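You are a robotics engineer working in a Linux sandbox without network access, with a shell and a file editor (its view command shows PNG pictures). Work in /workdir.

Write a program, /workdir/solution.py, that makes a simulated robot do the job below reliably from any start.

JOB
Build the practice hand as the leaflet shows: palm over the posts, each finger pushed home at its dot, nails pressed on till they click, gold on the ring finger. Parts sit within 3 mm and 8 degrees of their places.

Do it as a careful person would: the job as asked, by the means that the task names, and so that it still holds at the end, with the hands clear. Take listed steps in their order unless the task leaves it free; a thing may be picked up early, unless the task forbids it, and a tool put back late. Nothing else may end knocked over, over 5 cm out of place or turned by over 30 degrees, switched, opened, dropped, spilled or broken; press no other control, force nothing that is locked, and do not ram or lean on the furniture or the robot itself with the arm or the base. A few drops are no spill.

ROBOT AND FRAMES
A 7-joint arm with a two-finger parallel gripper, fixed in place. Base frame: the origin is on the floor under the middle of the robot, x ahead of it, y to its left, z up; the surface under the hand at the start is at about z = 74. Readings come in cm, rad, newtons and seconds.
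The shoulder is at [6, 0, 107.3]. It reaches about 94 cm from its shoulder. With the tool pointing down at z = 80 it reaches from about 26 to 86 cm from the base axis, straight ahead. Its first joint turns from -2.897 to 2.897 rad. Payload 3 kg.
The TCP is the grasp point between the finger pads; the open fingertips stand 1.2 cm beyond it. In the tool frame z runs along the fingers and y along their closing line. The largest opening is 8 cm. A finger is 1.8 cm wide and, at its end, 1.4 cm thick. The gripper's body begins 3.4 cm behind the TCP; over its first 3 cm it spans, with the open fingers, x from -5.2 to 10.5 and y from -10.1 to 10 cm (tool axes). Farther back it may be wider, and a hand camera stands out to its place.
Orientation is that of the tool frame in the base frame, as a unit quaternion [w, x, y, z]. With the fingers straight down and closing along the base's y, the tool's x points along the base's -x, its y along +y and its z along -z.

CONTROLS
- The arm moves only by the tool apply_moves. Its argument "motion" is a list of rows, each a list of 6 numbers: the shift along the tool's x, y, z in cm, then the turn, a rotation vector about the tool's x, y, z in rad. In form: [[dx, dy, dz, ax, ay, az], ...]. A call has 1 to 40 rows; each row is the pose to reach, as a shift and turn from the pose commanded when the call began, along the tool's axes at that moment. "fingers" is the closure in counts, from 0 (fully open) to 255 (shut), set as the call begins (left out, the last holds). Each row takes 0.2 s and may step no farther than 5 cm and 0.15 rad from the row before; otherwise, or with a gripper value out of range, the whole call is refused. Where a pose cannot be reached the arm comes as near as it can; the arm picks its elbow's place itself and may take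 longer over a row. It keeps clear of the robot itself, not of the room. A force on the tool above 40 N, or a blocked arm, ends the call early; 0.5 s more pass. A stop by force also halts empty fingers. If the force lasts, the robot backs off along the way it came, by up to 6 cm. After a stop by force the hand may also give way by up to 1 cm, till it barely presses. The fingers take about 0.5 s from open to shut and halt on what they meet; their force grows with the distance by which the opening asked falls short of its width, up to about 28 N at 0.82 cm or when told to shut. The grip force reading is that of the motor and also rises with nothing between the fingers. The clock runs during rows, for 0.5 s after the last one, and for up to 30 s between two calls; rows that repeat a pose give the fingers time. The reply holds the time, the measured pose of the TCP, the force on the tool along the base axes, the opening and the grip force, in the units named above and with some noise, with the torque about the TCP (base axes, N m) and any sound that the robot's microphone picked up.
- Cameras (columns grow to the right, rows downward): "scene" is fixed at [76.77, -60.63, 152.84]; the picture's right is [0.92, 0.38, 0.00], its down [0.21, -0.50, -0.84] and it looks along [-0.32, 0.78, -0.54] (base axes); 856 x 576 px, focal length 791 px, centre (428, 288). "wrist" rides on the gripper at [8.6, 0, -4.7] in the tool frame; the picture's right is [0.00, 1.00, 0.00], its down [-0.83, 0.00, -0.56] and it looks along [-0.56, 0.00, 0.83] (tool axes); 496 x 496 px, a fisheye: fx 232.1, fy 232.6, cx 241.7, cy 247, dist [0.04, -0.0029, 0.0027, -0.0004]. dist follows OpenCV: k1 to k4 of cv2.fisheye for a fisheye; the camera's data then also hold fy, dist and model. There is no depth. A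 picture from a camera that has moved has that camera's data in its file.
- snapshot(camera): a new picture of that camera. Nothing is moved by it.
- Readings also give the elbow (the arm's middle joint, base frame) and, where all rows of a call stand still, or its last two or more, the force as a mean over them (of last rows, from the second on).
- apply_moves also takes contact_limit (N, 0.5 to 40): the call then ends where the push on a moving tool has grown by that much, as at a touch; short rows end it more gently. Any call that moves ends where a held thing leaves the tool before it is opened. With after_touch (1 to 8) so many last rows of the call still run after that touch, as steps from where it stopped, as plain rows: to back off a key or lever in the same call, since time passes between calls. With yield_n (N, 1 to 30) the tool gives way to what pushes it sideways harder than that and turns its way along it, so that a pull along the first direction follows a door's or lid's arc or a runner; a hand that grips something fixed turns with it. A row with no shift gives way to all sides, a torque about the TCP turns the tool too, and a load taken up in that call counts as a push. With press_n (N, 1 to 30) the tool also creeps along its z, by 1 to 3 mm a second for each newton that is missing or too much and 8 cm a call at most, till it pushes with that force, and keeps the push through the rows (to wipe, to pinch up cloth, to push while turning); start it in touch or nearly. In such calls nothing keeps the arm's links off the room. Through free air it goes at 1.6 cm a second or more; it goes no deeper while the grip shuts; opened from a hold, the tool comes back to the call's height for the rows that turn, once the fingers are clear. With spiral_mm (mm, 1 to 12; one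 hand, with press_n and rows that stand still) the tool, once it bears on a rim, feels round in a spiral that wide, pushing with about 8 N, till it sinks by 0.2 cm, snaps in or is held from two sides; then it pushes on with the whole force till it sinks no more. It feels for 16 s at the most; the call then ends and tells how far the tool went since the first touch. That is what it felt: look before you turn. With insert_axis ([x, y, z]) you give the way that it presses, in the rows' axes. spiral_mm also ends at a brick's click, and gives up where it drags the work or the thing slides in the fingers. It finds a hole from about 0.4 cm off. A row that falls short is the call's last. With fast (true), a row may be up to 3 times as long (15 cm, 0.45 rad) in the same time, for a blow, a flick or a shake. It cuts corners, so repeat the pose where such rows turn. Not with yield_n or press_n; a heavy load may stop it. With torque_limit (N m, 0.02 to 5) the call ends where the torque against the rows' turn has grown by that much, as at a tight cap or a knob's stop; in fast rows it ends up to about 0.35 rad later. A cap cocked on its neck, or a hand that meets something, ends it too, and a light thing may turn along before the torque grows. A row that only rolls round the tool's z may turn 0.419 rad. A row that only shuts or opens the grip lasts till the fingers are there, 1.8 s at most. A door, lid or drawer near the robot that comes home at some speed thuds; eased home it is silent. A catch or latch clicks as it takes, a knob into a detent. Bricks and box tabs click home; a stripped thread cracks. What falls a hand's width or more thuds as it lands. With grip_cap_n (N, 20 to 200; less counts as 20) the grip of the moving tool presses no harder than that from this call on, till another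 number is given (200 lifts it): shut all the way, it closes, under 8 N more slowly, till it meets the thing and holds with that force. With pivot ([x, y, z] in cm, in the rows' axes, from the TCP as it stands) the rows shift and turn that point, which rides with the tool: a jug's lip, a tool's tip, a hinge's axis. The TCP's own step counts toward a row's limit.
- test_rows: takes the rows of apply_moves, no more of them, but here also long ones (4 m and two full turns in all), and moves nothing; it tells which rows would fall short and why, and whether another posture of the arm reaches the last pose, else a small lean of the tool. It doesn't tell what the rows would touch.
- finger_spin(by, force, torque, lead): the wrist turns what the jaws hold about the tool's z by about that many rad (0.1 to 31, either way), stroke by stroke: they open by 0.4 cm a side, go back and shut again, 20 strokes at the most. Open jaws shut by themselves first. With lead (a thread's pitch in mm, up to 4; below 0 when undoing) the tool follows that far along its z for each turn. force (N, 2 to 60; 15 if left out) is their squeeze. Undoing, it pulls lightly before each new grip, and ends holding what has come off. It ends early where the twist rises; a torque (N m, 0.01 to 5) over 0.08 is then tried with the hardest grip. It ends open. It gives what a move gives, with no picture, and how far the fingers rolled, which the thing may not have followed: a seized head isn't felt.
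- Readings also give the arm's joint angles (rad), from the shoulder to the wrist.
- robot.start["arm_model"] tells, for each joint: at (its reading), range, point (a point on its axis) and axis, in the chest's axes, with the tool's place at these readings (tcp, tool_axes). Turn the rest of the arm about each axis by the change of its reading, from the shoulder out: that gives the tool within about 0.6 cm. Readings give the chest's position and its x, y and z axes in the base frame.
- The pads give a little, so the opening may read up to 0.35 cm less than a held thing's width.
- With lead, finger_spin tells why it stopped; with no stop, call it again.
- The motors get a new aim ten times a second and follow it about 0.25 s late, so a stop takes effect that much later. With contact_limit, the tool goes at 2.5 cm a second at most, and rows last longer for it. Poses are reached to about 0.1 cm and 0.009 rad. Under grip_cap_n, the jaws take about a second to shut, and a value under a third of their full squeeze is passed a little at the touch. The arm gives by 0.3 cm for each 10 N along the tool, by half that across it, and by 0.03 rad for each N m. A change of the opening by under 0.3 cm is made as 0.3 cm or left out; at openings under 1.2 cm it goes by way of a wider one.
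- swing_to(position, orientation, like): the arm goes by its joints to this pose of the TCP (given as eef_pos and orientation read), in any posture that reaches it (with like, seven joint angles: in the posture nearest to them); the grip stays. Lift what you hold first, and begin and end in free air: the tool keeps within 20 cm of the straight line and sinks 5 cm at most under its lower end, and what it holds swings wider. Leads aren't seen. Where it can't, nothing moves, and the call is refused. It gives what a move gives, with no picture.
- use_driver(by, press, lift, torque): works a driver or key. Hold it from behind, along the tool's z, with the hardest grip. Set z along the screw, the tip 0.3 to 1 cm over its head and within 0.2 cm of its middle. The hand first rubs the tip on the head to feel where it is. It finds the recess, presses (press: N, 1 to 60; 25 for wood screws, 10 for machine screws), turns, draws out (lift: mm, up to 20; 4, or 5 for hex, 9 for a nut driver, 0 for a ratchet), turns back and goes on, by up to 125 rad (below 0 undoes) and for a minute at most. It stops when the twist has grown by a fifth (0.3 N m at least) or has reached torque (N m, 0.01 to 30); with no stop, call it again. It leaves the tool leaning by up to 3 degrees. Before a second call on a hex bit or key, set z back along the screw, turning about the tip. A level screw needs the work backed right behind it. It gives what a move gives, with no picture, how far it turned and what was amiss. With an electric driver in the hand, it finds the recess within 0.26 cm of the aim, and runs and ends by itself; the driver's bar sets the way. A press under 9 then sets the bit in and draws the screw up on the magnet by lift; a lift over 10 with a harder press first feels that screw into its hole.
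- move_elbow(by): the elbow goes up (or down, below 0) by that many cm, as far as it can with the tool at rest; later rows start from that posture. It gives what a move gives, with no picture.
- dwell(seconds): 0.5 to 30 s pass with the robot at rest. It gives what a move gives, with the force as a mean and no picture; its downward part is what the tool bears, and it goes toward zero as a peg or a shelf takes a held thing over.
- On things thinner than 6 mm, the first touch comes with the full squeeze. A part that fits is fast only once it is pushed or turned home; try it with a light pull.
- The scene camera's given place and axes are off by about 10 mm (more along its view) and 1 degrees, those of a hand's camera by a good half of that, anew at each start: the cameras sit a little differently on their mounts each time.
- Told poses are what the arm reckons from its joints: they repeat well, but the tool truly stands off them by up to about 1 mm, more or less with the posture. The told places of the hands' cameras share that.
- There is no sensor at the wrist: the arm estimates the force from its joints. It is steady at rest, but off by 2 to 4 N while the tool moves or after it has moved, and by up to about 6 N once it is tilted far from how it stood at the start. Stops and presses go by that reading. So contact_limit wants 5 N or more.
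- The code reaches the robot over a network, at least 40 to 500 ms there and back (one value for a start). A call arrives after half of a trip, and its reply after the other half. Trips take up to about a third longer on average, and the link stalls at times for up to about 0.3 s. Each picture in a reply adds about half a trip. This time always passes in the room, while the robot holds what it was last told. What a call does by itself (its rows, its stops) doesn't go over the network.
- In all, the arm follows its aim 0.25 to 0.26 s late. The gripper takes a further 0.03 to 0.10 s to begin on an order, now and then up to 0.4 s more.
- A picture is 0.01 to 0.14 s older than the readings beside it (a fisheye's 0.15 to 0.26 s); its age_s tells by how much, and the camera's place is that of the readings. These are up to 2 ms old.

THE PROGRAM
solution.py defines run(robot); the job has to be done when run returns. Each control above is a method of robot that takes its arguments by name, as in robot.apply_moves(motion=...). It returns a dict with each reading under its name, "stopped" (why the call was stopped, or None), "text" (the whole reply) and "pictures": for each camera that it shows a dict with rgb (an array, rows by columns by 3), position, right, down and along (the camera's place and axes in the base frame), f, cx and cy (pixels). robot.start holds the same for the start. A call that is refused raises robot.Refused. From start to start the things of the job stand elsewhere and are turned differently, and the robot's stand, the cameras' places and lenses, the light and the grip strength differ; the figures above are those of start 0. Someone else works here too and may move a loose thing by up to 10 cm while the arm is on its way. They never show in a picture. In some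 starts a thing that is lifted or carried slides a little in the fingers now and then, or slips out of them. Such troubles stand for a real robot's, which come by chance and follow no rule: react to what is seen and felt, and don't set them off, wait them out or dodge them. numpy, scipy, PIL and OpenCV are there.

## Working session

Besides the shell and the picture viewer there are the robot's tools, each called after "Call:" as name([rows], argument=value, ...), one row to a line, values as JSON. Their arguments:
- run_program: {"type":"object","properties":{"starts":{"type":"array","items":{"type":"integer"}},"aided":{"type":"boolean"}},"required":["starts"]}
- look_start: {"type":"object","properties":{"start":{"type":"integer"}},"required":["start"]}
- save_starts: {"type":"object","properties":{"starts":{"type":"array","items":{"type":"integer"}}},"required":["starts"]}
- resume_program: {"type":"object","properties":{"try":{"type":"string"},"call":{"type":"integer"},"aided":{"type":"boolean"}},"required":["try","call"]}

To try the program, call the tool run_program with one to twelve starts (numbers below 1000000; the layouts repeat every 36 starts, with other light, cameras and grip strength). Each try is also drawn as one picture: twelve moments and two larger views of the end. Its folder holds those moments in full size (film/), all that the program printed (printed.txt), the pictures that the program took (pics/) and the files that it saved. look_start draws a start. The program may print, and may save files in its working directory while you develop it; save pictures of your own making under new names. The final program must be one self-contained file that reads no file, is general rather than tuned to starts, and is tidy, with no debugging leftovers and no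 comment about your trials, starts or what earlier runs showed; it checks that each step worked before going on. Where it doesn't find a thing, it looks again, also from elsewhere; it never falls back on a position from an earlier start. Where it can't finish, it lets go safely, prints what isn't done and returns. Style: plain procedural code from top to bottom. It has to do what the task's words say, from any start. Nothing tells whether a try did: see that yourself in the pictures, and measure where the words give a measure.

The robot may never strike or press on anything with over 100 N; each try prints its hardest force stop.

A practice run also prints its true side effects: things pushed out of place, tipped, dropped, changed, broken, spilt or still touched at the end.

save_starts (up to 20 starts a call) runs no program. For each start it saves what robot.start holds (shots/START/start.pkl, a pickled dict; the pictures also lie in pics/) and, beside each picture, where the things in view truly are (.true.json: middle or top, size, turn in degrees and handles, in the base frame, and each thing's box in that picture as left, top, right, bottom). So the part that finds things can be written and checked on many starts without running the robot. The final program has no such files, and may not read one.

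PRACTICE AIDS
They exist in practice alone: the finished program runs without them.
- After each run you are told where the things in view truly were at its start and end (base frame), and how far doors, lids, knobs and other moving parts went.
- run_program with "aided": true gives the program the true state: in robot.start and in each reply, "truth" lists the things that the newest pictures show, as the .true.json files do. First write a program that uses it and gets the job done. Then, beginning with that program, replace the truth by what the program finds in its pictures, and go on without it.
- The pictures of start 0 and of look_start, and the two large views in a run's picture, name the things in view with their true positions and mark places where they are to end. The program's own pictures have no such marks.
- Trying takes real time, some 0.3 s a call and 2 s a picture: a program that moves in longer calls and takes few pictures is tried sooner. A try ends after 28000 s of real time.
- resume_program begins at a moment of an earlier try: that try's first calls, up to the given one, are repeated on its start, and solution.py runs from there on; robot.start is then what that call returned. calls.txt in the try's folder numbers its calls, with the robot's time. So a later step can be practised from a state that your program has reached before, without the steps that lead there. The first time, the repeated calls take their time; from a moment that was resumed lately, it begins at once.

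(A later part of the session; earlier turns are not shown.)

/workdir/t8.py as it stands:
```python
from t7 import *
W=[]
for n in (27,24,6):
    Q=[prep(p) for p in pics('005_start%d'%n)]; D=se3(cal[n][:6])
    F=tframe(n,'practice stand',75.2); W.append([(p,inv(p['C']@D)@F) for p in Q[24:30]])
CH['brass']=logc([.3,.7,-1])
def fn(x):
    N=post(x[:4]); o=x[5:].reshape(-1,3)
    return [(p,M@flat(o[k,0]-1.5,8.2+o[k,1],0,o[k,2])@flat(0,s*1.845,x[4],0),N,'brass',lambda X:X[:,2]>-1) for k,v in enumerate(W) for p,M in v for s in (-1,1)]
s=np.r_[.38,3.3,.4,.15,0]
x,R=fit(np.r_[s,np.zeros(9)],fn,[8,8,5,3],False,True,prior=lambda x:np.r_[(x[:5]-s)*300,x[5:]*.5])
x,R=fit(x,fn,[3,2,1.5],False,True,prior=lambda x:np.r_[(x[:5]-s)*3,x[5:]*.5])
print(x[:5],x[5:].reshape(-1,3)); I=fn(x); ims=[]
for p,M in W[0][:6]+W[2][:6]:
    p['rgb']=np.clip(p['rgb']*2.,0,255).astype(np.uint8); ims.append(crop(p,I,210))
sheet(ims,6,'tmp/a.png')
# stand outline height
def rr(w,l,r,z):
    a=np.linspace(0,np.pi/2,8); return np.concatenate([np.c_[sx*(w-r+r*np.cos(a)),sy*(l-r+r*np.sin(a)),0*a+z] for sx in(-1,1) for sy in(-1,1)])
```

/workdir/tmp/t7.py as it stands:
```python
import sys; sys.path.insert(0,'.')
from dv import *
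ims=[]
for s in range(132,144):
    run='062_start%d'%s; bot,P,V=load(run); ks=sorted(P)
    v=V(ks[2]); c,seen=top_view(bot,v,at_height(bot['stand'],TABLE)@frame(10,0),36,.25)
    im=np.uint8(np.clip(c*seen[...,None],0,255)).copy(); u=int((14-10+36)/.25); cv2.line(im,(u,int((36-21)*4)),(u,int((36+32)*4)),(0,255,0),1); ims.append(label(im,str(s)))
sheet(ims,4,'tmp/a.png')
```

```bash
cd /workdir && cat src/p5_handling.py src/p6_recovery.py
```

```text
# ---------------------------------------------------------------- taking hold and putting down

def grips_for(name):
    """The ways to hold a part so that it can be put in its place."""
    for backwards, degrees in lattice((0, 1), range(-39, 16, 3)):
        heading, pitch = np.pi * backwards, np.radians(degrees)
        lean = np.sin(pitch) * (-1 if backwards else 1)
        cost = abs(degrees) / 10 + 2 * backwards
        if name == 'palm':
            for shift in np.arange(-0.8, 2.5, 0.4) if degrees > -30 else ():
                yield Grip(tool_at((shift - 1.2, 0, 2.3), heading, pitch), FULL_OPENING, cost + 3 * backwards + 3 * abs(shift))
        elif name in FINGERS:
            length, middle = FINGERS[name]['length'], -0.3 - FINGERS[name]['length'] / 2
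            places = [(middle, 0), (2.0 - length, 0), (-1.8, 0), (1.0 - length, -2.6), (-1.0, 2.6)]
            for (x, slide), roll in lattice(places, (0.0, -0.2, 0.2)):
                yield Grip(tips_at((x, 0, 0.35 + 0.8 * abs(lean) + 0.5 * abs(roll)), heading, pitch, roll), FINGERS[name]['width'] + 1.1,
                           cost + 0.5 * abs(x - middle) + 15 * abs(roll) + 2 * abs(slide), slide=slide)
        else:
            for turn in np.radians(np.arange(-30, 31, 5)):
                yield Grip(tips_at((-0.2 + lean, 0, -0.17 + 0.6 * abs(lean)), heading, pitch), 2.8, cost + 7 * abs(turn), turn)


def spine_of(name, pose):
    """Points along the middle of a finger or a nail."""
    return apply(pose, [(x, 0, 0) for x in (np.linspace(0.7 - FINGERS[name]['length'], -0.7, 10) if name in FINGERS else (0, -1))])


def back_of(name, pose):
    """Points on the upper side of a finger."""
    length, width = FINGERS[name]['length'], FINGERS[name]['width']
    x, angle = np.array(lattice(np.linspace(0.3 - length, 0, 20), np.linspace(0, np.pi, 13))).T
    height = np.interp(x, (HOLE_INSET - length, -DOT_INSET), (HOLE_HEIGHT, DOT_HEIGHT))
    return apply(pose, np.c_[x, width / 2 * np.cos(angle), height / 2 * (1 + np.sin(angle))])


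def lifted_clear(bot, name, pose, opening):
    """Raises a grip as far as needed for the jaws to stay above the stand's edge, and not to catch a finger along with a nail."""
    corners = apply(pose, [(x * JAW[0] / 2, y * (opening / 2 + JAW[1]), FINGERTIP) for x, y in lattice((-1, 1), (-1, 1))])
    if bot['parts'][name][2, 3] < TABLE + STAND_SIZE[2] - 0.3 and on_stand(bot, corners, 0.3).any():
        pose = raised(pose, max(0.0, TABLE + STAND_SIZE[2] + 0.05 - corners[:, 2].min()))
    if name not in NAILS or not on_stand(bot, pose[:3, 3], 3.0):
        return pose
    backs = np.concatenate([back_of(finger, bot['parts'][finger]) for finger in FINGERS])
    for lift in np.arange(0, 2.0, 0.05):
        x, y, z = apply(inv(raised(pose, lift)), backs).T
        if not np.any((np.abs(x) < JAW[0] / 2 + 0.05) & (np.abs(y) < opening / 2 + JAW[1]) & (z < FINGERTIP + 0.05)):
            break
    return raised(pose, lift)


def lift_for(bot, name, grip):
    """By how much a grip has to be raised, where the jaws come down or where they shut."""
    poses = [bot['parts'][name] @ frame(slide, yaw=grip.turn) @ grip.pose for slide in {0.0, grip.slide}]
    return max(lifted_clear(bot, name, pose, grip.opening)[2, 3] - pose[2, 3] for pose in poses)


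def obstacles(bot, name):
    """The holders, the posts and the small parts other than this one, as discs: pairs of a point and a radius."""
    posts = apply(place_of_palm(bot), [(-POST_PITCH / 2, 0, 0), (POST_PITCH / 2, 0, 0)])
    return [(holder, 0.7) for holder in bot['holders']] + [(post, 0.6) for post in posts] + [
        (point, 1.05 if other in FINGERS else 0.7)
        for other, part in bot['parts'].items() if other not in (name, 'palm') for point in spine_of(other, part)]


def hindrance(bot, name, pose, opening):
    """A cost for bringing the open jaws down at a pose: for what is known to be there, and for having failed there."""
    points, radii = zip(*obstacles(bot, name))
    x, y, _ = np.abs(apply(inv(levelled(pose @ frame(z=FINGERTIP))), points)).T
    inner = (CUFF[1] if name == 'palm' else opening) / 2
    overlap = radii + np.min([JAW[0] / 2 - x, y - inner, opening / 2 + JAW[1] - y], axis=0)
    return 10 * max(0.0, overlap.max()) + sum(12 * np.exp(-norm((pose - tried)[:2] @ (0, 0, FINGERTIP, 1)))
                                              * np.cos(yaw_of(pose) - yaw_of(tried)) ** 4 for tried in bot['blocked'])


def plan(bot, name, targets, grips=None):
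    """The handiest grip that serves both where the part is and at one of the targets, and that target; the first is preferred."""
    part, best = bot['parts'][name], (np.inf, None, None)
    for grip in sorted(grips or grips_for(name), key=lambda grip: grip.cost):
        start = part @ frame(grip.slide, yaw=grip.turn) @ grip.pose
        if grip.cost > best[0] or not usable(bot, start):
            continue
        lift = lift_for(bot, name, grip)
        cost = grip.cost + hindrance(bot, name, start, grip.opening)
        cost += 0 if lift == 0 else 50 * lift + 20 * abs(start[2, 0]) + 20 * abs(start[2, 1])
        cost += 3 * max(0.0, TABLE + BOARD + HOLDER_HEIGHT + 0.8 - body_height(start)) if name in NAILS else 0
        for rank, target in enumerate(targets):
            spare = min(spare_reach(bot, start), spare_reach(bot, target @ grip.pose))
            total = cost + 10 * rank + 2 * max(0.0, 2.5 - spare)
            if total < best[0] and usable(bot, target @ grip.pose):
                best = total, grip, target
    if best[1] is None:
        raise Trouble('the %s cannot be reached' % name)
    print('   plan', name, 'cost %.1f own %.1f turn %.0f slide %.1f' % (best[0], best[1].cost, np.degrees(best[1].turn), best[1].slide), pp(best[1].pose), [t is best[2] for t in targets])  #D
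    return best[1:]


def confirm(bot, name):
    """A last look at a part from above its grip. Refines its pose, or reports that it has moved."""
    model, known, view = model_of(name), bot['parts'][name], look(bot)
    pose, share, _ = measure(bot, [view], model, known, LYING, (7, 4, 2.5, 1.5))
    shift = norm(apply(pose, model['centre']) - apply(known, model['centre']))
    print('   confirm', name, round(share, 2), pp(inv(known) @ pose))  #D
    if share < 0.45 or shift > 0.5:
        raise Trouble('the %s is not where it was' % name)
    bot['parts'][name] = measure(bot, bot['views'][name] + [view], model, known, LEVEL, (2.5, 1.5))[0]
    return bot['parts'][name]


def pick(bot, name, grip):
    """Shuts the jaws on a part that has just been located. Gives its pose in the tool's frame."""
    thinnest, hover, slack = (4.0, 5.0, 0.25) if name == 'palm' else (0.8, 2.4, 0.4) if name in FINGERS else (EMPTY, 2.0, 0.25)
    part = bot['parts'][name]
    travel(bot, raised(part @ frame(yaw=grip.turn) @ grip.pose, hover), fingers=counts(max(grip.opening, 3.0)))
    part = (part if bot['upset'].get(name) else confirm(bot, name)) @ frame(yaw=grip.turn)
    entry, end = (lifted_clear(bot, name, part @ frame(slide) @ grip.pose, grip.opening) for slide in (grip.slide, 0))
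    go(bot, at_height(entry, bot['aim'][2, 3] - 0.3), step=1.0, fingers=counts(grip.opening))
    if nudge(bot, entry, 8, 0.4) > slack or (grip.slide and nudge(bot, end, 8, 0.3) > slack):
        bot['blocked'].append(entry)
        raise Trouble('the jaws met something on the way down to the %s' % name)
    reached = set_jaws(bot, 0)
    print('   gripped', name, reached, pp(inv(part @ grip.pose) @ bot['tool'] @ TOOL_DOWN))  #D
    if not thinnest < reached < grip.opening - 0.4 or bot['tool'][2, 3] > end[2, 3] + slack + 0.15:
        bot['blocked'].append(entry)
        raise Trouble('the jaws did not get the %s' % name)
    landing = (inv(part) @ bot['tool'])[:3, 3] - grip.pose[:3, 3]
    bot['holding'], bot['blocked'] = name, []
    return inv(frame(landing[0], 0, landing[2]) @ grip.pose)


def carry(bot, name, held, pose):
    """Brings the part in the jaws to a pose, no higher than the hand calls for, and makes sure that it came along."""
    end = pose @ inv(held)
    posts = place_of_palm(bot)[:3, 3]
    past_posts = name == 'palm' or min(norm(passed[:2, 3] - posts[:2]) for passed in path(bot, bot['aim'], end, 1.0)) < 8.5
    underside = posts[2] + 0.6 + (POST_HEIGHT if past_posts else PALM_HEIGHT)
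    height = underside + (PIN_LENGTH if name in NAILS else 0) + end[2, 3] - pose[2, 3]
    try:
        travel(bot, end, step=2.5, height=height)
    finally:
        bot['parts'][name] = at_height(bot['tool'] @ held, resting_at(bot, name, bot['tool'][:3, 3])[2, 3])
    if bot['reply']['width'] < EMPTY:
        raise Trouble('the %s slipped out of the jaws' % name)


def palm_in_hand(bot, view, held):
    """Measures how the palm sits in the jaws now."""
    pose = measure(bot, [view], held_palm_model(), view['tool'] @ held, SLIDING, (20, 16, 12, 8, 5))[0]
    pose, share, _ = measure(bot, [view], held_palm_model(), pose, LOOSE)
    print('   in hand palm', round(share, 2), pp(inv(view['tool'] @ held) @ pose))  #D
    if share < 0.4:
        raise Trouble('the palm has shifted too far in the jaws')
    return inv(view['tool']) @ pose


def nail_in_hand(bot, view, name, held):
    """Measures how far a nail sits to one side of the tool."""
    pose, share, _ = measure(bot, [view], model_of(name), view['tool'] @ held, (0, 0.06, 0.1, 0, 0, 0), (5, 3, 2, 1.5))
    print('   in hand', name, round(share, 2), pp(inv(view['tool'] @ held) @ pose))  #D
    return held @ frame(0, offset(pose, view['tool'] @ held)[1]) if share > 0.45 else held


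def let_go(bot, clearance=0.8):
    """Opens the jaws just enough and lifts them clear."""
    bot['holding'] = None
    set_jaws(bot, bot['reply']['width'] + clearance)
    move(bot, raised(bot['tool'], 3.0), step=1.0)


def set_down(bot, name, held, pose):
    """Lowers the part from above a pose until it rests, and lets go. Gives False if something is in the way."""
    short = nudge(bot, raised(pose, 0.45) @ inv(held), 6, 0.25)
    if bot['reply']['width'] < EMPTY:
        raise Trouble('the %s slipped out of the jaws' % name)
    if short > 0.25:
        go(bot, raised(bot['tool'], 1.0), step=0.5)
        return False
    if nudge(bot, raised(pose, -0.3) @ inv(held), 5, 0.08) < 0.05 and not bot['reply']['stopped']:
        nudge(bot, at_height(pose, TABLE - 0.2) @ inv(held), 5, 0.1)
    rest = levelled(bot['tool'] @ held)
    bot['parts'][name] = at_height(rest, pose[2, 3]) if abs(rest[2, 3] - pose[2, 3]) < 0.5 else rest
    print('   set down', name, pp(inv(pose) @ bot['tool'] @ held))  #D
    let_go(bot)
    return True


def put(bot, name, held, *places):
    """Sets the part in the jaws down at the first of these places that is free. Tells whether that was the very first."""
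    for place in places:
        carry(bot, name, held, raised(place, POST_HEIGHT + 1.0 if name == 'palm' else 2.2))
        if set_down(bot, name, held, place):
            return place is places[0]
    raise Trouble('there is no free place for the %s' % name)


def get_clear(bot):
    """After any trouble: puts down what the jaws still hold, where they are, and lifts them."""
    bot['aim'] = bot['tool']
    if bot['holding'] and bot['reply']['width'] > EMPTY:
        nudge(bot, at_height(bot['tool'], TABLE + FINGERTIP), 5, 0.15)
    bot['holding'] = None
    if bot['reply']['grasp_force'] > 5:
        set_jaws(bot, bot['reply']['width'] + 0.8)
    move(bot, raised(bot['tool'], max(1.0, TRAVEL_HEIGHT + 1 - bot['tool'][2, 3])), step=1.5)


def insist(bot, step, *arguments, tries=6):
    """Repeats a step until it tells that its work is done."""
    reason = 'it did not stay in place'
    for _ in range(tries):
        try:
            lift_elbow(bot)
            if step(bot, *arguments) is not False:
                return
        except Trouble as trouble:
            reason = str(trouble)
            get_clear(bot)
            if isinstance(trouble, Lost):
                break
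            print('Trying again:', reason)
    raise Trouble(reason)


# ---------------------------------------------------------------- setting fallen parts right

def rub(bot, over, force, way):
    """Bears lightly on a part with the shut jaws, about at a pose, and draws them along a way."""
    travel(bot, raised(over, 1.5), fingers=255)
    go(bot, raised(over, 0.4), step=0.4)
    feel(bot, raised(over, -1.0), force)
    move(bot, frame(*way) @ bot['aim'], step=0.05, settle=2)
    print('   rubbed', bot['reply']['force'], bot['reply']['stopped'])  #D
    go(bot, raised(bot['aim'], 0.5), step=0.1)


def drag_clear(bot, name):
    """Drags a finger sideways, away from the stand's edge, till a jaw fits in between. One on its side needs a full roll."""
    finger, middle = bot['parts'][name], -FINGERS[name]['length'] / 2
    centre = apply(finger, (middle, 0, 0))
    outward = bot['stand'][:2, 1] * np.sign(apply(inv(bot['stand']), centre)[1])
    way = outward * (2.5 if bot['upset'][name] else np.clip(3.3 - beyond_stand(bot, centre), 0.5, 2.5))
    touches = [Grip(tips_at((middle, 0, 1.6 + JAW[0] / 2 * abs(np.sin(pitch))), heading, pitch), 0.0, abs(pitch))
               for heading, pitch in lattice((0, np.pi), (0, 0.25, -0.25, -0.5))]
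    touch, bot['parts'][name] = plan(bot, name, [frame(*way) @ finger], touches)
    rub(bot, finger @ touch.pose @ frame(0, 0.7 * outward @ (finger @ touch.pose)[:2, 1]), 6, way)


def free_corner(bot, name):
    """A place for a finger on the stand that the hand leaves free."""
    return bot['stand'] @ frame(FINGERS[name]['length'] / 2 - 8.2, -8.9)


def move_finger(bot, name, *targets):
    """Lays a finger at one of the targets, going round in front of the palm, or first makes room for the jaws."""
    origin = bot['parts'][name]
    grip, target = plan(bot, name, targets)
    if lift_for(bot, name, grip) > 0.3:
        return drag_clear(bot, name)
    held = pick(bot, name, grip)
    if offset(origin, bot['stand'])[1] > 4 and offset(target, bot['stand'])[1] < -2:
        carry(bot, name, held, frame(*apply(bot['stand'], (-9.0, 2.0, PALM_HEIGHT + 0.6)), yaw_of(target))
              @ frame(FINGERS[name]['length'] / 2))
    if not put(bot, name, held, target, origin):
        follow_hand(bot)


def set_finger_right(bot, name):
    """Brings a finger that lies on its side or back to the free corner, where a rising stroke of one pad tips it over."""
    finger, middle, opening = bot['parts'][name], -FINGERS[name]['length'] / 2, 3.6
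    along, across, _, turn = offset(finger @ frame(middle), free_corner(bot, name) @ frame(middle))
    if abs(along) > 1.0 or abs(across) > 0.4 or abs(turn) > 0.2:
        return move_finger(bot, name, free_corner(bot, name))
    stroke = [finger @ tips_at((middle, pad - opening / 2, height), 0) for pad, height in ((1.4, 0.3), (-0.5, 1.4), (-2.3, 1.55))]
    travel(bot, raised(stroke[0], 2.4), fingers=counts(opening))
    if nudge(bot, stroke[0], 8, 0.3) > 0.3:
        raise Trouble('the jaws met something beside the %s' % name)
    bot['parts'][name] = finger @ frame(0, -2.3)
    go(bot, *stroke[1:], step=0.3)
    go(bot, raised(bot['aim'], 1.5), step=0.5)


def find_bench(bot):
    """The room that the palm leaves on its board, with x pointing away from the straightest four of the nails' holders."""
    def axes(points):
        return np.linalg.svd((points - points.mean(0))[:, :2])

    four = min((np.delete(bot['holders'], k, axis=0) for k in range(len(NAILS))), key=lambda points: axes(points)[1][1])
    along, across = axes(four)[2]
    row = four.mean(0)[:2] + along * np.median((bot['holders'] - four.mean(0))[:, :2] @ along)
    across = across * np.sign(across @ (apply(bot['parts']['palm'], (-4.75, -1.2, 0))[:2] - row))
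    bench = frame(*row, TABLE + BOARD, np.arctan2(across[1], across[0]))
    return min((bench @ frame(7.0, y) for y in (-3.5, 3.5)), key=lambda place: norm(place[:2, 3]))


def places_on_bench(bot):
    """Where a nail can be laid down: best with its point the way that turning it over calls for."""
    return [bot['bench'] @ frame(0, 0, 0.45, np.pi + turn) for turn in (0, 0.3, -0.3, 1.0, -1.0, 2.0, -2.0, np.pi)]


def room_at(bot, name, points):
    """How far points are from the known things around a nail, and from the stand's edge on the nail's side of it."""
    palm = [(apply(bot['parts']['palm'], (x, 0, 0)), radius) for x, radius in ((-6.5, 4.3), (-1.5, 3.0), (1.5, 3.0))]
    centres, radii = (np.array(column) for column in zip(*palm, *obstacles(bot, name)))
    gaps = np.min(norm(points[:, None, :2] - centres[:, :2], axis=2) - radii, axis=1)
    return np.minimum(gaps, beyond_stand(bot, points) * (-1 if on_stand(bot, bot['parts'][name][:3, 3]) else 1))


def free_lane(bot, name):
    """The tool's poses at both ends of a push that takes a nail to more open ground, or None if there is no room for one."""
    middle = apply(bot['parts'][name], model_of(name)['centre'])
    best = (-np.inf, None)
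    for angle, aside in lattice(np.radians(range(0, 360, 15)), (0, -0.4, 0.4, -0.8, 0.8, -1.1, 1.1)):
        lane = frame(*middle - (0, 0, 0.45), yaw_of(bot['stand']) + angle) @ frame(0, aside)
        width = room_at(bot, name, apply(lane, [(x, y, 0) for x, y in lattice(np.arange(-3.5, 4), (-JAW[1], 0, JAW[1]))])).min()
        goal = room_at(bot, name, apply(lane, [(4.5, -aside, 0)]))[0]
        for heading, pitch in lattice((0, np.pi), (0, 0.27, -0.25, -0.5)):
            ends = [lane @ tips_at((x, 0, JAW[0] / 2 * abs(np.sin(pitch))), heading, pitch) for x in (-2.5, 2.6)]
            merit = 10 * min(width, 0.25) + min(goal, 3.0) - np.cos(angle) - abs(aside) - 2 * abs(pitch)
            if width > -0.2 and merit > best[0] and all(usable(bot, end) for end in ends):
                best = merit, ends
    return best[1]


def sweep(bot, name, start, end):
    """Pushes a nail along a lane with the shut jaws, at the height that they get down to behind it."""
    travel(bot, raised(start, 2.5), fingers=255)
    short = nudge(bot, start, 5, 0.15)
    print('   sweeping', name, round(short, 2), pp(inv(bot['stand']) @ start), pp(inv(bot['stand']) @ end))  #D
    if short > 0.1:
        go(bot, raised(start, short + 0.2), step=0.2)
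    nudge(bot, at_height(end, bot['aim'][2, 3]), 6, 0.25)
    shift = bot['tool'][:2, 3] - start[:2, 3]
    go(bot, frame(*-0.1 * shift) @ raised(bot['tool'], 3.0), step=1.0)
    bot['parts'][name], bot['blocked'] = frame(*0.7 * shift) @ bot['parts'][name], []


def tug(bot, name):
    """Bears on a nail that has no room around it, and drags it towards the bench."""
    nail = bot['parts'][name]
    way = (bot['bench'] - nail)[:2, 3]
    way *= 3.0 / norm(way)
    touches = [Grip(frame(-0.6, yaw=heading) @ tips_at((2.8 * pitch, aside, 0.4 + abs(pitch)), 0, pitch), 0.0, abs(aside) + 4 * abs(pitch))
               for heading in np.radians(range(0, 360, 15)) for aside, pitch in lattice(np.linspace(-1.6, 1.6, 9), (0, 0.25, -0.25))]
    touch, bot['parts'][name] = plan(bot, name, [frame(*way) @ nail], touches)
    rub(bot, nail @ touch.pose, 4, way)
    bot['blocked'] = []


def to_bench(bot, name):
    """Brings a loose nail to the bench in whichever grip finds room, or first pushes it to where there is room.

    A nail that lies far back shows that the leaflet begins behind it.
    """
    model, grips = model_of(name), []
    level = lying_level(bot['parts'][name], frame(*model['centre']))
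    lowest = apply(bot['parts'][name], model['patches'][0]['points'])[:, 2].min()
    for heading, shift in lattice(np.radians(np.arange(0, 360, 15)), np.linspace(-0.9, 0.9, 7)):
        slant = abs(np.sin(heading))
        for pitch, cost in ((0, 0), (-0.25, 2.5), (-0.5, 5), (0.25, 20), (-0.7, 45)):
            ahead = shift * (1 - abs(pitch)) + 1.2 * pitch
            tips = frame(-0.5, yaw=heading) @ tips_at((ahead, 0, 0.8 * abs(np.sin(pitch)) - 0.3), 0, pitch)
            grips.append(Grip(tips, 2.5 + 1.2 * slant, slant + 3 * abs(np.sin(2 * heading)) + 3 * abs(shift) + cost))
    bot['parts'][name], bot['upset'][name] = at_height(level, min(level[2, 3], lowest + 0.35)), True
    bot['leaflet'] = bot['leaflet'] @ frame(max(0.0, 1.8 - clear_of_leaflet(bot, apply(level, model['centre']))))
    grip, place = plan(bot, name, places_on_bench(bot), grips)
    lift = lift_for(bot, name, grip)
    lane = free_lane(bot, name) if lift > 0.3 or len(bot['blocked']) > 2 else None
    if lane:
        sweep(bot, name, *lane)
    elif len(bot['blocked']) > (0 if lift > 1.0 else 4):
        tug(bot, name)
    else:
        put(bot, name, pick(bot, name, grip), place)


def pinch(bot):
    """Shuts the jaws on a nail so lightly that it can swivel between the pads."""
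    opening = 1.37
    for _ in range(14):
        set_jaws(bot, opening + 0.5)
        set_jaws(bot, opening)
        force = bot['reply']['grasp_force']
        print('   pinch', round(opening, 3), bot['reply']['width'], force)  #D
        if 0.9 < force < 2.3:
            return
        opening += 0.01 if force > 1.5 else -0.01
    raise Trouble('the jaws did not get the nail')


def turn_over(bot, name):
    """Rights a nail that lies on its back: pinches it, tips its point down, and trails the point along the board till it lies.

    A pinch that tightens, or a hand that bears down, would drag the board along and ends the attempt.
    """
    nail = at_height(levelled(bot['parts'][name]), TABLE + BOARD)

    def jaws(ahead, height, pitch):
        return nail @ tips_at((-0.7 - ahead, 0, height + JAW[0] / 2 * abs(np.sin(pitch))), np.pi, pitch)

    bot['blocked'].append(jaws(0, 0, 0))
    travel(bot, jaws(0, 2.0, 0.28), fingers=counts(2.8))
    lift_elbow(bot)
    if nudge(bot, jaws(0, 0.07, 0.28), 6, 0.2) > 0.2:
        raise Trouble('the jaws met something on the way down to the %s' % name)
    pinch(bot)
    bot['blocked'] = []
    go(bot, jaws(0, 2.0, 0.28), jaws(-1.5, 2.0, -0.82), jaws(-1.5, 1.0, -0.82), step=0.8)
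    for ahead, height, pitch in [(-1.3, 0.55, -0.82), (-0.5, 0.45, -0.82), (0.2, 0.4, -0.82), (0.9, 0.35, -0.82), (1.6, 0.3, -0.82),
                                 (2.0, 0.3, -0.62), (2.4, 0.3, -0.41), (2.8, 0.3, -0.2), (3.2, 0.3, 0.0)]:
        move(bot, jaws(ahead, height, pitch), step=0.12)
        print('   trail', ahead, bot['reply']['width'], bot['reply']['grasp_force'], bot['reply']['force'])  #D
        if bot['reply']['grasp_force'] > 15 or bot['reply']['force'][2] > 10 or bot['reply']['stopped']:
            break
    let_go(bot, 1.0)
    bot['parts'][name] = nail @ frame(-0.5 - ahead, 0, PIN_LENGTH, np.pi)


def roll_upright(bot, name):
    """Rolls a nail that rests on one edge back onto its point, like a log."""
    nail = bot['parts'][name]
    shell = apply(nail, model_of(name)['patches'][0]['points'])
    ridge = shell[np.argmax(shell[:, 2])]
    rub(bot, tips_at(ridge, bearing(bot, ridge)) @ frame(0, JAW[1] / 2), 3, 1.12 * nail[2, 1] * nail[:2, 1])


def set_nail_right(bot, name):
    """Does the next thing that a loose nail needs. Gives True once it rests on the bench on its pin and its point."""
    nail, upset = bot['parts'][name], bot['upset'][name]
    along, across, _, turn = offset(nail, places_on_bench(bot)[0])
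    if bot['blocked'] or np.hypot(along, across) > (2.0 if upset else 4.5) or (abs(turn) if upset else tilt_of(nail)) > 0.5:
        to_bench(bot, name)
    elif upset:
        turn_over(bot, name)
    elif abs(nail[2, 1]) > 0.2:
        roll_upright(bot, name)
    else:
        return True
    return False
```

```bash
cd /workdir && cat src/p7_steps.py src/dev.py src/exp30.py
```

```text
# ---------------------------------------------------------------- the steps; each gives True once it sees its work done

def locate_posts(bot):
    """Where the palm belongs, from three views of the posts."""
    model = posts_model()
    for _ in range(2):
        guess = place_of_palm(bot)
        views = []
        for x, y in ((-1, -5), (-1, 5), (-2, 0)):
            travel(bot, guess @ tool_at((x, y, 7), 0), fingers=0)
            views.append(look(bot))
        pose, score = find(bot, views[0], model, guess, 2.5, 0.12)
        pose, share, _ = measure(bot, views, model, pose, LYING, (8, 5, 3, 2))
        print('posts', round(score, 2), round(share, 2), pp(pose), versus('stand', pose @ inv(frame(*POSTS_ON_STAND))))  #D
        if score > 0.25 and share > 0.5:
            bot['stand'] = pose @ inv(frame(*POSTS_ON_STAND))
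            return pose
        find_stand(bot)
    raise Trouble('the posts are not to be found')


def mount_palm(bot):
    """Lowers the palm over the posts; by way of the room in front of them if it hides them or has to be gripped anew."""
    palm = locate(bot, 'palm')
    stand, score = find(bot, bot['views']['palm'][0], stand_model(), bot['stand'], 2, 0.15, 0.25)
    along, across, above, turn = offset(palm, stand @ frame(*POSTS_ON_STAND))
    print('   stand by palm', round(score, 2), pp(inv(bot['stand']) @ stand))  #D
    if score > 0.35 and np.hypot(along, across) < 2.2 and abs(above) < 0.25 and abs(turn) < 0.15 and tilt_of(palm) < 0.04:
        return True
    along, across, _, _ = offset(place_of_palm(bot), palm)
    hides_posts = np.hypot(along - np.clip(along, -9, 1), across) < 7
    posts = place_of_palm(bot) if hides_posts else locate_posts(bot)
    in_front = posts @ frame(-9.0)
    grip, target = plan(bot, 'palm', [in_front] if hides_posts else [posts, in_front])
    held = pick(bot, 'palm', grip)
    if target is in_front:
        put(bot, 'palm', held, in_front, palm)
        return False
    carry(bot, 'palm', held, raised(posts, POST_HEIGHT + 1.0))
    for x, y in ((0, 0), (0, 0), (0.25, 0), (-0.25, 0), (0, 0.25), (0, -0.25)):
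        held = palm_in_hand(bot, look(bot), held)
        place = posts @ frame(x, y)
        go(bot, raised(place, POST_HEIGHT + 0.4) @ inv(held), step=0.5)
        if nudge(bot, raised(place, 1.0) @ inv(held), 8, 0.15) < 0.4 and set_down(bot, 'palm', held, place):
            return False
        go(bot, raised(place, POST_HEIGHT + 1.0) @ inv(held), step=0.5)
    put(bot, 'palm', held, palm)
    raise Trouble('the palm does not go over the posts')


def shift_hand(bot, palm):
    """Notes a new pose of the palm, and takes all that is on the stand to have moved along."""
    motion = palm @ inv(bot['parts']['palm'])
    bot['parts'].update({name: motion @ pose for name, pose in bot['parts'].items() if on_stand(bot, pose[:3, 3])}, palm=palm)


def follow_hand(bot):
    """Finds the palm anew, and with it the stand."""
    known = bot['parts']['palm']
    try:
        palm = levelled(locate(bot, 'palm'))
    finally:
        bot['parts']['palm'] = known
    shift_hand(bot, palm)
    bot['stand'] = at_height(palm, TABLE + STAND_SIZE[2]) @ inv(frame(*POSTS_ON_STAND))


def see_palm(bot, views):
    """Measures the palm on its posts again. Tells whether it is still about where it was."""
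    pose, score = find(bot, views[0], palm_model(), bot['parts']['palm'], 1.5, 0.1)
    pose, share, _ = measure(bot, views, palm_model(), pose, LEVEL)
    print('   hand', round(score, 2), round(share, 2), pp(pose), versus('palm', pose))  #D
    if score < 0.2 or share < 0.5:
        return False
    shift_hand(bot, pose)
    return True


def survey_hand(bot, name, guess):
    """Measures the palm, and a finger that should be near a pose in the palm's frame. Tells whether it is there."""
    for _ in range(2):
        palm = bot['parts']['palm']
        middle = apply(palm @ guess, (-0.35 * FINGERS[name]['length'], 0, 1.5))
        views = [look_at(bot, middle, 12, 0.15, roll, yaw_of(palm @ seat_of(name))) for roll in (-0.25, 0.25)]
        if see_palm(bot, views):
            break
        follow_hand(bot)
    pose, score = best_of(find(bot, view, finger_model(name), bot['parts']['palm'] @ guess, 2.0, 0.3) for view in views)
    pose, share, _ = measure(bot, views, finger_model(name), pose, LEVEL)
    print('   finger', name, round(score, 2), round(share, 2), pp(inv(bot['parts']['palm'] @ seat_of(name)) @ pose))  #D
    if score < 0.3 or share < 0.5:
        return False
    bot['parts'][name], bot['views'][name], bot['upset'][name] = pose, views, False
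    return True


def is_home(bot, name):
    along, across, above, turn = offset(bot['parts'][name], bot['parts']['palm'] @ seat_of(name))
    return abs(along) < 0.13 and abs(across) < 0.2 and abs(above) < 0.25 and abs(turn) < 0.075


def before_peg(bot, name):
    """Whether a finger lies lined up in front of its peg, or part of the way on it."""
    along, across, above, turn = offset(bot['parts'][name], bot['parts']['palm'] @ seat_of(name))
    return -4.5 < along < 0.4 and abs(across) < 0.8 and abs(above) < 0.3 and abs(turn) < 0.2


def push_home(bot, name):
    """Takes a finger near its tip, where the jaws clear its neighbours, and slides it onto its peg."""
    seat = bot['parts']['palm'] @ seat_of(name)
    along = offset(bot['parts'][name], seat)[0]
    held = pick(bot, name, Grip(tips_at((0.9 - FINGERS[name]['length'], 0, 0.25), 0), FINGERS[name]['width'] + 0.6))
    seat = at_height(seat, (bot['tool'] @ held)[2, 3])
    if along < -PEG_LENGTH - 0.1:
        go(bot, seat @ frame(-PEG_LENGTH - 0.4, 0, 0.03) @ inv(held), step=0.4)
    short = nudge(bot, seat @ frame(0.15, 0, 0.03) @ inv(held), 6, 0.1)
    print('   pushed', name, round(short, 2), pp(inv(seat) @ bot['tool'] @ held), bot['reply']['force'])  #D
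    if short > 0.6:
        go(bot, seat @ frame(-PEG_LENGTH - 1.0, 0, 0.03) @ inv(held), step=0.3)
    bot['parts'][name] = levelled(bot['tool'] @ held)
    bot['aim'] = bot['tool']
    let_go(bot, 0.5)


def lay_out(bot, name):
    """Lays a finger in front of its peg; by way of the free corner if it has to be turned over or gripped anew."""
    lined_up = name in bot['parts'] and before_peg(bot, name)
    if not (lined_up and survey_hand(bot, name, inv(bot['parts']['palm']) @ bot['parts'][name]) and before_peg(bot, name)):
        locate(bot, name)
    if bot['upset'][name]:
        follow_hand(bot)
        set_finger_right(bot, name)
    elif not before_peg(bot, name):
        move_finger(bot, name, bot['parts']['palm'] @ seat_of(name) @ frame(-PEG_LENGTH - 1.5), free_corner(bot, name))
    else:
        return bool(lined_up)
    return False


def mount_finger(bot, name):
    if not lay_out(bot, name):
        return False
    if is_home(bot, name):
        return True
    push_home(bot, name)
    return False


def bed_on_hand(bot, name):
    """Where a nail belongs when its finger is home and straight."""
    finger = NAILS[name]
    return at_height(bot['parts']['palm'] @ seat_of(finger), bot['parts'][finger][2, 3]) @ bed_of(finger)


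def nail_on(bot, name):
    """Measures a nail on its fingertip. Tells whether it is there."""
    model = model_of(name)
    for _ in range(2):
        bed = bed_on_hand(bot, name)
        views = [look_at(bot, apply(bed, (0.4, 0, 0.2)), 11, 0.15, roll, yaw_of(bed)) for roll in (-0.3, 0.3)]
        if see_palm(bot, views):
            break
        follow_hand(bot)
    pose, score = find(bot, views[0], model, bed, 0.8, 0.6)
    pose, share, _ = measure(bot, views, model, pose, LEVEL)
    print('   nail on', name, round(score, 2), round(share, 2), pp(inv(bed_on_hand(bot, name)) @ pose))  #D
    if score < 0.3 or share < 0.5 or pin_shows(bot, views, name, pose):
        return False
    bot['parts'][name], bot['views'][name], bot['upset'][name] = pose, views, False
    return True


def twist_on_finger(bot, name):
    """By how much a nail is turned on its finger, which may itself be swung a little on its peg."""
    _, across, _, turn = offset(bot['parts'][name], bed_on_hand(bot, name))
    return turn - across / bed_of(NAILS[name])[0, 3]


def straighten(bot, name, clicked):
    """Takes a nail on its fingertip and brings it, and the finger with it, into line. A clicked nail no longer turns."""
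    turn = twist_on_finger(bot, name)
    held = pick(bot, name, Grip(tips_at((-0.2, 0, -0.1), 0), 2.2 + abs(turn), turn=0.0 if clicked else -turn))
    bed = at_height(bed_on_hand(bot, name), (bot['tool'] @ held)[2, 3])
    nudge(bot, bed @ frame(yaw=turn if clicked else 0.0) @ inv(held), 8, 0.1)
    let_go(bot, 0.6)


def press(bot, name):
    """Presses a nail that sits in its hole with the shut jaws until it clicks."""
    over = at_height(levelled(bot['parts'][name]), bed_on_hand(bot, name)[2, 3])
    over = over @ tips_at((-0.1, 0, NAIL_SECTIONS[4][2]), 0)
    travel(bot, raised(over, 1.5), fingers=255)
    go(bot, raised(over, 0.55), step=0.4)
    feel(bot, raised(over, -1.6), 33)
    go(bot, raised(bot['aim'], 1.0), step=0.3)
    go(bot, raised(over, 2.5), step=0.5)


def leave_leaflet(bot, name, held):
    """Brings a nail from far back to the middle of the table, so that its way does not pass close by the leaflet."""
    along, across, _, _ = offset(bot['tool'], bot['leaflet'])
    if along > 2.5 - LEAFLET_FOOT:
        way = (-2.0 - LEAFLET_FOOT - along, np.clip(-24.0 - across, 0.0, 10.0), 2.0)
        carry(bot, name, held, frame(*bot['leaflet'][:3, :3] @ way) @ bot['aim'] @ held)


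def hover_over_hole(bot, name, held):
    """Carries a nail over the hole of its finger. Gives its place there as seen from close by, and that view."""
    finger = NAILS[name]
    hole = dict(centre=(0, 0, 0), patches=[dict(kind='hole', points=circle(0, 0, 0, 0.19), whole=True)])
    for _ in range(2):
        bed = at_height(frame(*(bot['parts'][finger] @ bed_of(finger))[:3, 3], yaw_of(bed_on_hand(bot, name))),
                        bed_on_hand(bot, name)[2, 3])
        heading = yaw_of(bed @ inv(held))
        carry(bot, name, held, frame(1.5 * np.cos(heading), 1.5 * np.sin(heading), 2.8) @ bed)
        view = dict(look(bot), opening=2 * NAIL_SECTIONS[4][1])
        seen, share, _ = measure(bot, [view], hole, bed, (1, 1, 0, 0, 0, 0))
        print('   hole', round(share, 2), pp(inv(bed) @ seen))  #D
        if share > 0.5 and norm(seen[:2, 3] - bed[:2, 3]) < 0.35:
            return frame(*0.5 * (seen[:3, 3] - bed[:3, 3])) @ bed, view
        survey_hand(bot, finger, seat_of(finger))
    return bed, view


def seat_pin(bot, held, bed):
    """Lowers a nail till its pin is in the hole, trying around the aim if it meets the rim. Tells whether it got in."""
    rings = [(radius * np.cos(angle), radius * np.sin(angle)) for radius, count in ((0.14, 6), (0.27, 10))
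             for angle in 2 * np.pi * np.arange(count) / count]
    go(bot, raised(bed, 2.0) @ inv(held), step=0.8)
    rim = 0.0
    for x, y in [(0, 0)] + rings + [(0, 0)]:
        place = bed @ frame(x, y) @ inv(held)
        go(bot, raised(place, PIN_LENGTH + 0.5), step=0.3)
        sink_true(bot, raised(place, PIN_LENGTH + 0.1))
        feel(bot, place, 5)
        height = bot['tool'][2, 3] - place[2, 3]
        print('   pin', round(x, 2), round(y, 2), pp(inv(bed) @ bot['tool'] @ held))  #D
        if bot['reply']['stopped'] or bot['reply']['width'] < NAIL_GRIPPED[0]:
            raise Trouble('the nail has shifted in the jaws')
        if height < max(0.28, rim - 0.33):
            return True
        rim = max(rim, height)
        go(bot, raised(place, PIN_LENGTH + 0.5), step=0.3)
    return False


def fasten_nail(bot, name):
    """Straightens or presses a nail that sits in its hole. Tells whether neither is needed any more."""
    along, across, above, _ = offset(bot['parts'][name], bed_on_hand(bot, name))
    attempts, clicked = bot['attempts'], bot['clicks'] > bot['clicks_before'][name]
    crooked = along < -0.17 or abs(across) > 0.15 or (abs(twist_on_finger(bot, name)) > 0.06 and not clicked)
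    if crooked and attempts['straighten', name, clicked] < 3:
        attempts['straighten', name, clicked] += 1
        straighten(bot, name, clicked)
    elif clicked or (attempts['press', name] >= 2 and above < NAIL_PROUD):
        return True
    else:
        attempts['press', name] += 1
        press(bot, name)
    return False


def mount_nail(bot, name):
    if name in bot['parts'] and norm(offset(bot['parts'][name], bed_on_hand(bot, name))[:2]) < 1.0 and nail_on(bot, name):
        return fasten_nail(bot, name)
    strayed = name in bot['parts'] and on_stand(bot, bot['parts'][name][:3, 3])
    if not strayed and not mount_finger(bot, NAILS[name]):
        return False
    nail = locate(bot, name)
    loose = bot['upset'][name] or tilt_of(nail) > 0.1 or not in_holder(bot, nail)
    if loose and not set_nail_right(bot, name):
        return False
    grip, _ = plan(bot, name, [bed_on_hand(bot, name)])
    held = pick(bot, name, grip)
    if not (ROLLED_WIDTH if loose else NAIL_GRIPPED[0]) < bot['reply']['width'] < NAIL_GRIPPED[1] + abs(grip.turn):
        bot['blocked'].append(bot['tool'])
        raise Trouble('the %s sits badly in the jaws' % name)
    bot['clicks_before'][name] = bot['clicks']
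    go(bot, raised(bot['aim'], PIN_LENGTH + 0.3), step=0.3)
    leave_leaflet(bot, name, held)
    bed, view = hover_over_hole(bot, name, held)
    held = nail_in_hand(bot, view, name, held)
    if not seat_pin(bot, held, bed):
        put(bot, name, held, at_height(frame(*bot['bench'][:3, 3], yaw_of(bed)), TABLE + BOARD + PIN_LENGTH))
        raise Trouble('the pin of the %s does not find its hole' % name)
    bot['parts'][name] = at_height(bed_on_hand(bot, name), (bot['tool'] @ held)[2, 3])
    across = offset(bot['parts'][name], bed)[1]
    go(bot, frame(*across * bed[:3, 1]) @ bot['tool'], step=0.1)
    let_go(bot, 0.6)
    return False


def take_stock(bot):
    """Finds the small parts roughly. The farthest red nail goes to the little finger, whose grip suits a long reach."""
    search(bot, list(NAILS))
    if not all(name in bot['parts'] for name in NAILS):
        raise Trouble('some nails are not to be found')
    reds = [name for name in NAILS if name.startswith('red')]
    bot['parts'].update(zip(reds, sorted((bot['parts'][name] for name in reds), key=lambda pose: norm(pose[:2, 3] - bot['shoulder'][:2]))))
    bot['holders'] = [apply(bot['parts'][name], (-0.6, 0, 0)) + 0.6 * bot['stand'][:3, 0] for name in NAILS]
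    bot['bench'] = find_bench(bot)
    search(bot, list(FINGERS), apply(bot['stand'], (0, 32, 0)))


def run(robot):
    robot = Spy(robot)  #D
    bot = connect(robot)
    steps = [('the palm', mount_palm, ())]
    steps += [('laying out the %s finger' % name, lay_out, (name,)) for name in NAILS.values()]
    steps += [('the %s finger' % name, mount_finger, (name,)) for name in FINGERS]
    steps += [('the nail of the %s finger' % finger, mount_nail, (name,)) for name, finger in NAILS.items()]
    steps += [('the last check of the %s finger' % finger, mount_nail, (name,)) for name, finger in NAILS.items()]
    try:
        insist(bot, find_stand, tries=2)
        insist(bot, calibrate, tries=3)
        insist(bot, take_stock, tries=2)
        while steps:
            print('=====', steps[0][0], robot.n, bot['reply']['time'])  #D
            keep(bot, robot.n)  #D
            insist(bot, steps[0][1], *steps[0][2], tries=32)
            steps.pop(0)
    except Trouble as trouble:
        print('Stopped because %s. Not done: %s.' % (trouble, ', '.join(step[0] for step in steps)))
    else:
        print('The hand is built.')
    move(bot, at_height(bot['aim'], TABLE + 20), fingers=0)
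    summary(robot, bot)  #D
# ---- dev helpers
import pickle, time
np.set_printoptions(precision=3,suppress=True,linewidth=200)
TR={}
def upd(r):
    for t in r.get('truth') or []:
        TR[t['name'].replace('practice ','').replace(' finger','') if 'nail' not in t['name'] else 'nail%.0f_%.0f'%tuple(t['centre'][:2])]=t
def tpose(name):
    t=TR[name]; F=frame(*t['centre'][:2],t['foot_top_z'][0],np.radians(t['yaw']+90))
    if name=='palm': return F@frame(4.75,1.2)
    if name=='stand': return F@frame(z=1.3)
    if name in FINGERS: return F@frame(FINGERS[name]['length']/2)
    return F@frame(.6,0,.5)
def versus(name,pose):
    if name in NAILS:
        ks=[k for k in TR if k.startswith('nail')]
        if not ks: return ''
        name=min(ks,key=lambda k:norm(np.array(TR[k]['centre'])-pose[:3,3]))
    return 'err '+pp(inv(tpose(name))@pose) if name in TR else ''
def pp(T):
    lean=np.degrees(untwist(inv(levelled(T))@T@(TOOL_DOWN if T[2,2]<0 else np.eye(4)))[3:5])
    return '(%.2f %.2f %.2f | %.1f%s)'%(*T[:3,3],np.degrees(yaw_of(T)),' lean %.1f %.1f'%tuple(lean) if norm(lean)>.05 else '')
class Spy:
    def __init__(s,robot): STARTED.add('Spy'); s.r=robot; s.start=robot.start; s.Refused=robot.Refused; s.n=0; s.pics=0; s.events=[]; s.t0=time.time(); upd(robot.start)
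    def __getattr__(s,k):
        f=getattr(s.r,k)
        def g(**kw):
            r=f(**kw); s.n+=1; upd(r); s.pics+=k=='snapshot'; s.t=r.get('time') or s.__dict__.get('t')
            if k=='apply_moves' and (r['stopped'] or 'heard' in r):
                print('      #%d'%s.n,{a:b for a,b in kw.items() if a!='motion'},r['eef_pos'],'F',r['force'],'w',r['width'],str(r['stopped']).replace('stopped in ','').replace('the force on the tool ','')[:40],r.get('heard',''))
            return r
        return g
def keep(bot,n):
    pickle.dump({k:v for k,v in bot.items() if k not in('robot','views')},open('state_%d.pkl'%n,'wb'))
def summary(robot,bot=None):
    if bot and 'stand' in bot and TR:
        TR.clear(); look_at(bot,bot['stand'][:3,3],24)
        if 'palm' in TR and 'stand' in TR:
            st,pm=tpose('stand'),tpose('palm'); nom=st@frame(*POSTS_ON_STAND)
            print('TRUE palm',pp(inv(nom)@pm))
            for f in FINGERS:
                b=nom@seat_of(f)@bed_of(f); ks=[k for k in TR if k.startswith('nail')]
                if f in TR and ks:
                    k=min(ks,key=lambda k:norm(np.array(TR[k]['centre'])-b[:3,3]))
                    print('TRUE',f,pp(inv(nom@seat_of(f)@frame(-FINGERS[f]['length']/2))@tpose(f)@frame(-FINGERS[f]['length']/2)),'nail',pp(inv(b)@tpose(k)))
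    print('calls',robot.n,'pics',robot.pics,'sim',robot.t,'real',round(time.time()-robot.t0))
def resumed(robot,state):
    robot=Spy(robot); bot=pickle.load(open(state,'rb')); bot['robot']=robot; bot['views']={}
    take_readings(bot,robot.start); bot['aim']=bot['tool']
    for k,v in dict(upset={},blocked=[],attempts=Counter(),holding=None,clicks_before=Counter()).items(): bot.setdefault(k,v)
    bot.setdefault('leaflet',at_height(bot['stand'],TABLE)@frame(LEAFLET_FOOT))
    if 'bench' not in bot:
        import glob; f=sorted(glob.glob(state.rsplit('_',1)[0]+'_*.pkl'),key=lambda f:int(f.split('_')[-1][:-4]))[0]; b0=pickle.load(open(f,'rb'))
        bot['holders']=b0['holders']=[apply(b0['parts'][name], (-0.6, 0, 0)) + 0.6 * b0['stand'][:3, 0] for name in NAILS]; bot['bench']=find_bench(b0)
    return robot,bot
import builtins
LOG=[None]
def print(*a,**k):
    if LOG[0] is None and 'Spy' in STARTED: LOG[0]=open('log.txt','w',buffering=1)
    if LOG[0]: builtins.print(*a,**k,file=LOG[0])
    if not LOG[0] or str(a[0]).startswith(('Stopped','The hand','calls','!')): builtins.print(*a,**k)
STARTED=set()

def all_steps():
    steps = [('the palm', mount_palm, ())]
    steps += [('laying out the %s finger' % name, lay_out, (name,)) for name in NAILS.values()]
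    steps += [('the %s finger' % name, mount_finger, (name,)) for name in FINGERS]
    steps += [('the nail of the %s finger' % finger, mount_nail, (name,)) for name, finger in NAILS.items()]
    return steps + [('the last check of the %s finger' % finger, mount_nail, (name,)) for name, finger in NAILS.items()]
def go_on(robot,bot,steps,tries=24):
    try:
        for s in steps:
            print('=====', s[0], robot.n, bot['reply']['time']); keep(bot,robot.n)
            insist(bot,s[1],*s[2],tries=tries)
    except Trouble as t: print('Stopped',t)
    summary(robot,bot)
def run(robot):
    global hover_over_hole
    import glob
    for f in STATES:
        if norm(np.array(pickle.load(open(f,'rb'))['reply']['eef_pos'])-robot.start['eef_pos'])<1: break
    robot,bot=resumed(robot,f); rng=np.random.default_rng(int(abs(robot.start['eef_pos'][0])*100)+SEED)
    real=hover_over_hole; done=[]
    def hover_over_hole(bot,name,held):
        if name in done: return real(bot,name,held)
        done.append(name); keepl=bot['leaflet']; bot['leaflet']=at_height(bot['stand'],TABLE)@frame(18.5)
        x,y=[(13.6,-13.6),(12.,-13.6),(14.6,-11),(13.,-15),(14.5,-13)][len(done)-1]
        carry(bot,name,held,bot['stand']@frame(x+.6,y,1.0))
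        send(bot,[bot['aim']]*3,fingers=0); bot['holding']=None
        print('===== dropped',name,robot.n,pp(inv(bot['stand'])@bot['parts'][name])); keep(bot,robot.n)
        go(bot,raised(bot['aim'],6)); bot['leaflet']=at_height(bot['stand'],TABLE)@frame(14)
        raise Trouble('dropped on purpose')
    for s in all_steps()[11:16]: go_on(robot,bot,[s],20)
SEED=0
STATES=['/workdir/runs/062_start138/state_254.pkl', '/workdir/runs/062_start142/state_341.pkl', '/workdir/runs/062_start139/state_235.pkl']
```

```bash
cd /workdir && cat tmp/t8.py; cat dv.py; ls runs | tail -30; cat short.sh brief.sh
```

```text
import sys; sys.path.insert(0,'.')
from dv import *
from scipy.ndimage import minimum_filter1d
D={132:((42.1,41.6,-44),(57.3,63.0,-46)),133:((54.7,45.2,-52),(76.8,64.7,-39)),134:((47.9,39.4,-40),(68,59.4,-40)),135:((54.5,5,-90),(82.9,13.3,-93)),136:((44.3,43.3,-43),(61.9,64.5,-43)),137:((58,48.9,-38),(80.5,66.6,-47)),138:((59,14.4,-87),(89.8,12.7,-90)),139:((35.5,48,-49),(58.1,67.9,-50)),140:((43.6,35.7,-36),(64.8,56.4,-43)),141:((70.6,13.5,-89),(100.3,11.6,-85)),142:((35.6,49.2,-49),(56.6,70.3,-50)),143:((42.5,56,-45),(61,73.8,-46)),0:((35.7,43.9,-52),(53.2,67.6,-37)),3:((51.3,44.2,-45),(66.8,68.6,-50)),12:((46.3,44.5,-46),(66.5,64.7,-47)),22:((37.8,44.6,-46),(58.9,68.4,-47)),2:((76.2,-.7,-92),(105.3,-1,-90)),11:((44.2,51.3,-45),(58.4,72.5,-46)),6:(0,(58,63.4,-57))}
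D={k%36:v[1] for k,v in D.items()}
ims=[]; seen_s=set()
for d in sorted(glob.glob('runs/0[3-6]*'),reverse=True):
    run=os.path.basename(d); s=int(run.split('start')[1])
    if s in seen_s or not os.path.exists(d+'/log.txt') or 'calib' not in open(d+'/log.txt').read(3000) or not glob.glob(d+'/state*'): continue
    seen_s.add(s); bot,P,V=load(run); ks=sorted(P); v=V(ks[2])
    plane=at_height(bot['stand'],TABLE)@frame(15.5); c,seen=top_view(bot,v,plane,32,.25)
    logs=cv2.blur(np.log(c+12),(1,7))
    edge=np.abs(logs[:,131:]-logs[:,128:-3]).max(-1)
    stop=(edge>.07)|~seen[:,131:]; stop[:,60:]=True
    prof=minimum_filter1d(np.argmax(stop,1)*.25,13)+15.5-.75; ys=np.arange(-128,129)*.25
    msg=''
    if s%36 in D:
        l=D[s%36]; F=inv(bot['stand'])@frame(l[0],l[1],74,np.radians(l[2]+90)); e=apply(F,[(-9.65,-21,0),(-9.65,21,0)])
        m=(ys>max(e[0,1],-21))&(ys<e[1,1])&(prof>14.8); gap=(np.interp(ys,e[:,1],e[:,0])-prof)[m]
        if m.any(): msg='gap min %.1f med %.1f'%(gap.min(),np.median(gap))
    print(run,msg)
    im=np.uint8(np.clip(c*seen[...,None],0,255)).copy()
    for i,p in enumerate(prof): im[i,int(128+(p-15.5)*4)]=(0,255,0)
    ims.append(label(im[:,90:210].copy(),str(s)))
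sheet(ims[:40],10,'tmp/a.png')
from tools import *
from solution import *
def load(run,state=None):
    f=sorted(glob.glob(f'runs/{run}/state_*.pkl'),key=lambda f:int(f.split('_')[-1][:-4]))
    bot=pickle.load(open(f[0] if state is None else f'runs/{run}/state_{state}.pkl','rb'))
    P={int(p['file'].split('_')[0]):p for p in pics(run)}
    def V(k,op=8):
        p=P[k]; v=make_view(p,told_pose(p)@inv(bot['told_mount']),bot['gains']); v['opening']=op; return v
    return bot,P,V
def draw(bot,v,edges,pose,k=2,box=None):
    im=up(np.uint8(np.clip(v['image'],0,255)),k); cam=inv(camera_of(bot,v))@pose
    for e in edges:
        if e['view'] is not v: continue
        for q in project(v['lens'],apply(cam,e['points'])): cv2.circle(im,tuple(np.int32((q+.5)*k)),1,(0,255,0),-1)
        for q in e['edges']: cv2.circle(im,tuple(np.int32((q+.5)*k)),1,(0,0,255),-1)
    if box: c=np.int32(project(v['lens'],apply(cam,[-.6,0,.2]))*k); c=np.maximum(c,box*k); im=im[c[1]-box*k:c[1]+box*k,c[0]-box*k:c[0]+box*k]
    return im
def bycall(run):
    calls=[int(l.split()[0]) for l in open(f'runs/{run}/calls.txt') if 'snapshot' in l and l[0].isdigit()]
    files=sorted(int(os.path.basename(f).split('_')[0]) for f in glob.glob(f'runs/{run}/pics/*.png'))
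    files=[f for f in files if f>0]
    return dict(zip(calls,files))
059_start4
060_start0
060_start12
060_start22
060_start3
061_start0
061_start11
061_start12
061_start2
061_start22
061_start27
061_start29
061_start3
062_start132
062_start133
062_start134
062_start135
062_start136
062_start137
062_start138
062_start139
062_start140
062_start141
062_start142
062_start143
063_start143
064_start143
065_start143
066_start138
067_start139
#!/bin/bash
grep -v -e elbow -e refit -e 'loose fit' -e ' inspect ' -e 'inspected palm' -e calib -e '   hand' -e '   finger' -e 'was asked' -e confirm -e ' sink ' -e ' rolled' runs/$1/log.txt | awk '/feel/{last=$0; next} {if(last){print last; last=""} print}' | awk "/${2:-dropped}/{p=1} p" | cut -c1-${3:-110}
#!/bin/bash
for d in "$@"; do echo "## $d"; grep "=====\|Trying\|UPSET\|limit at\|thud\|TRUE\|Stopped\|left the tool" runs/$d/log.txt | grep -v "last check" | sed 's/===== the /= /' | cut -c1-150; done
```

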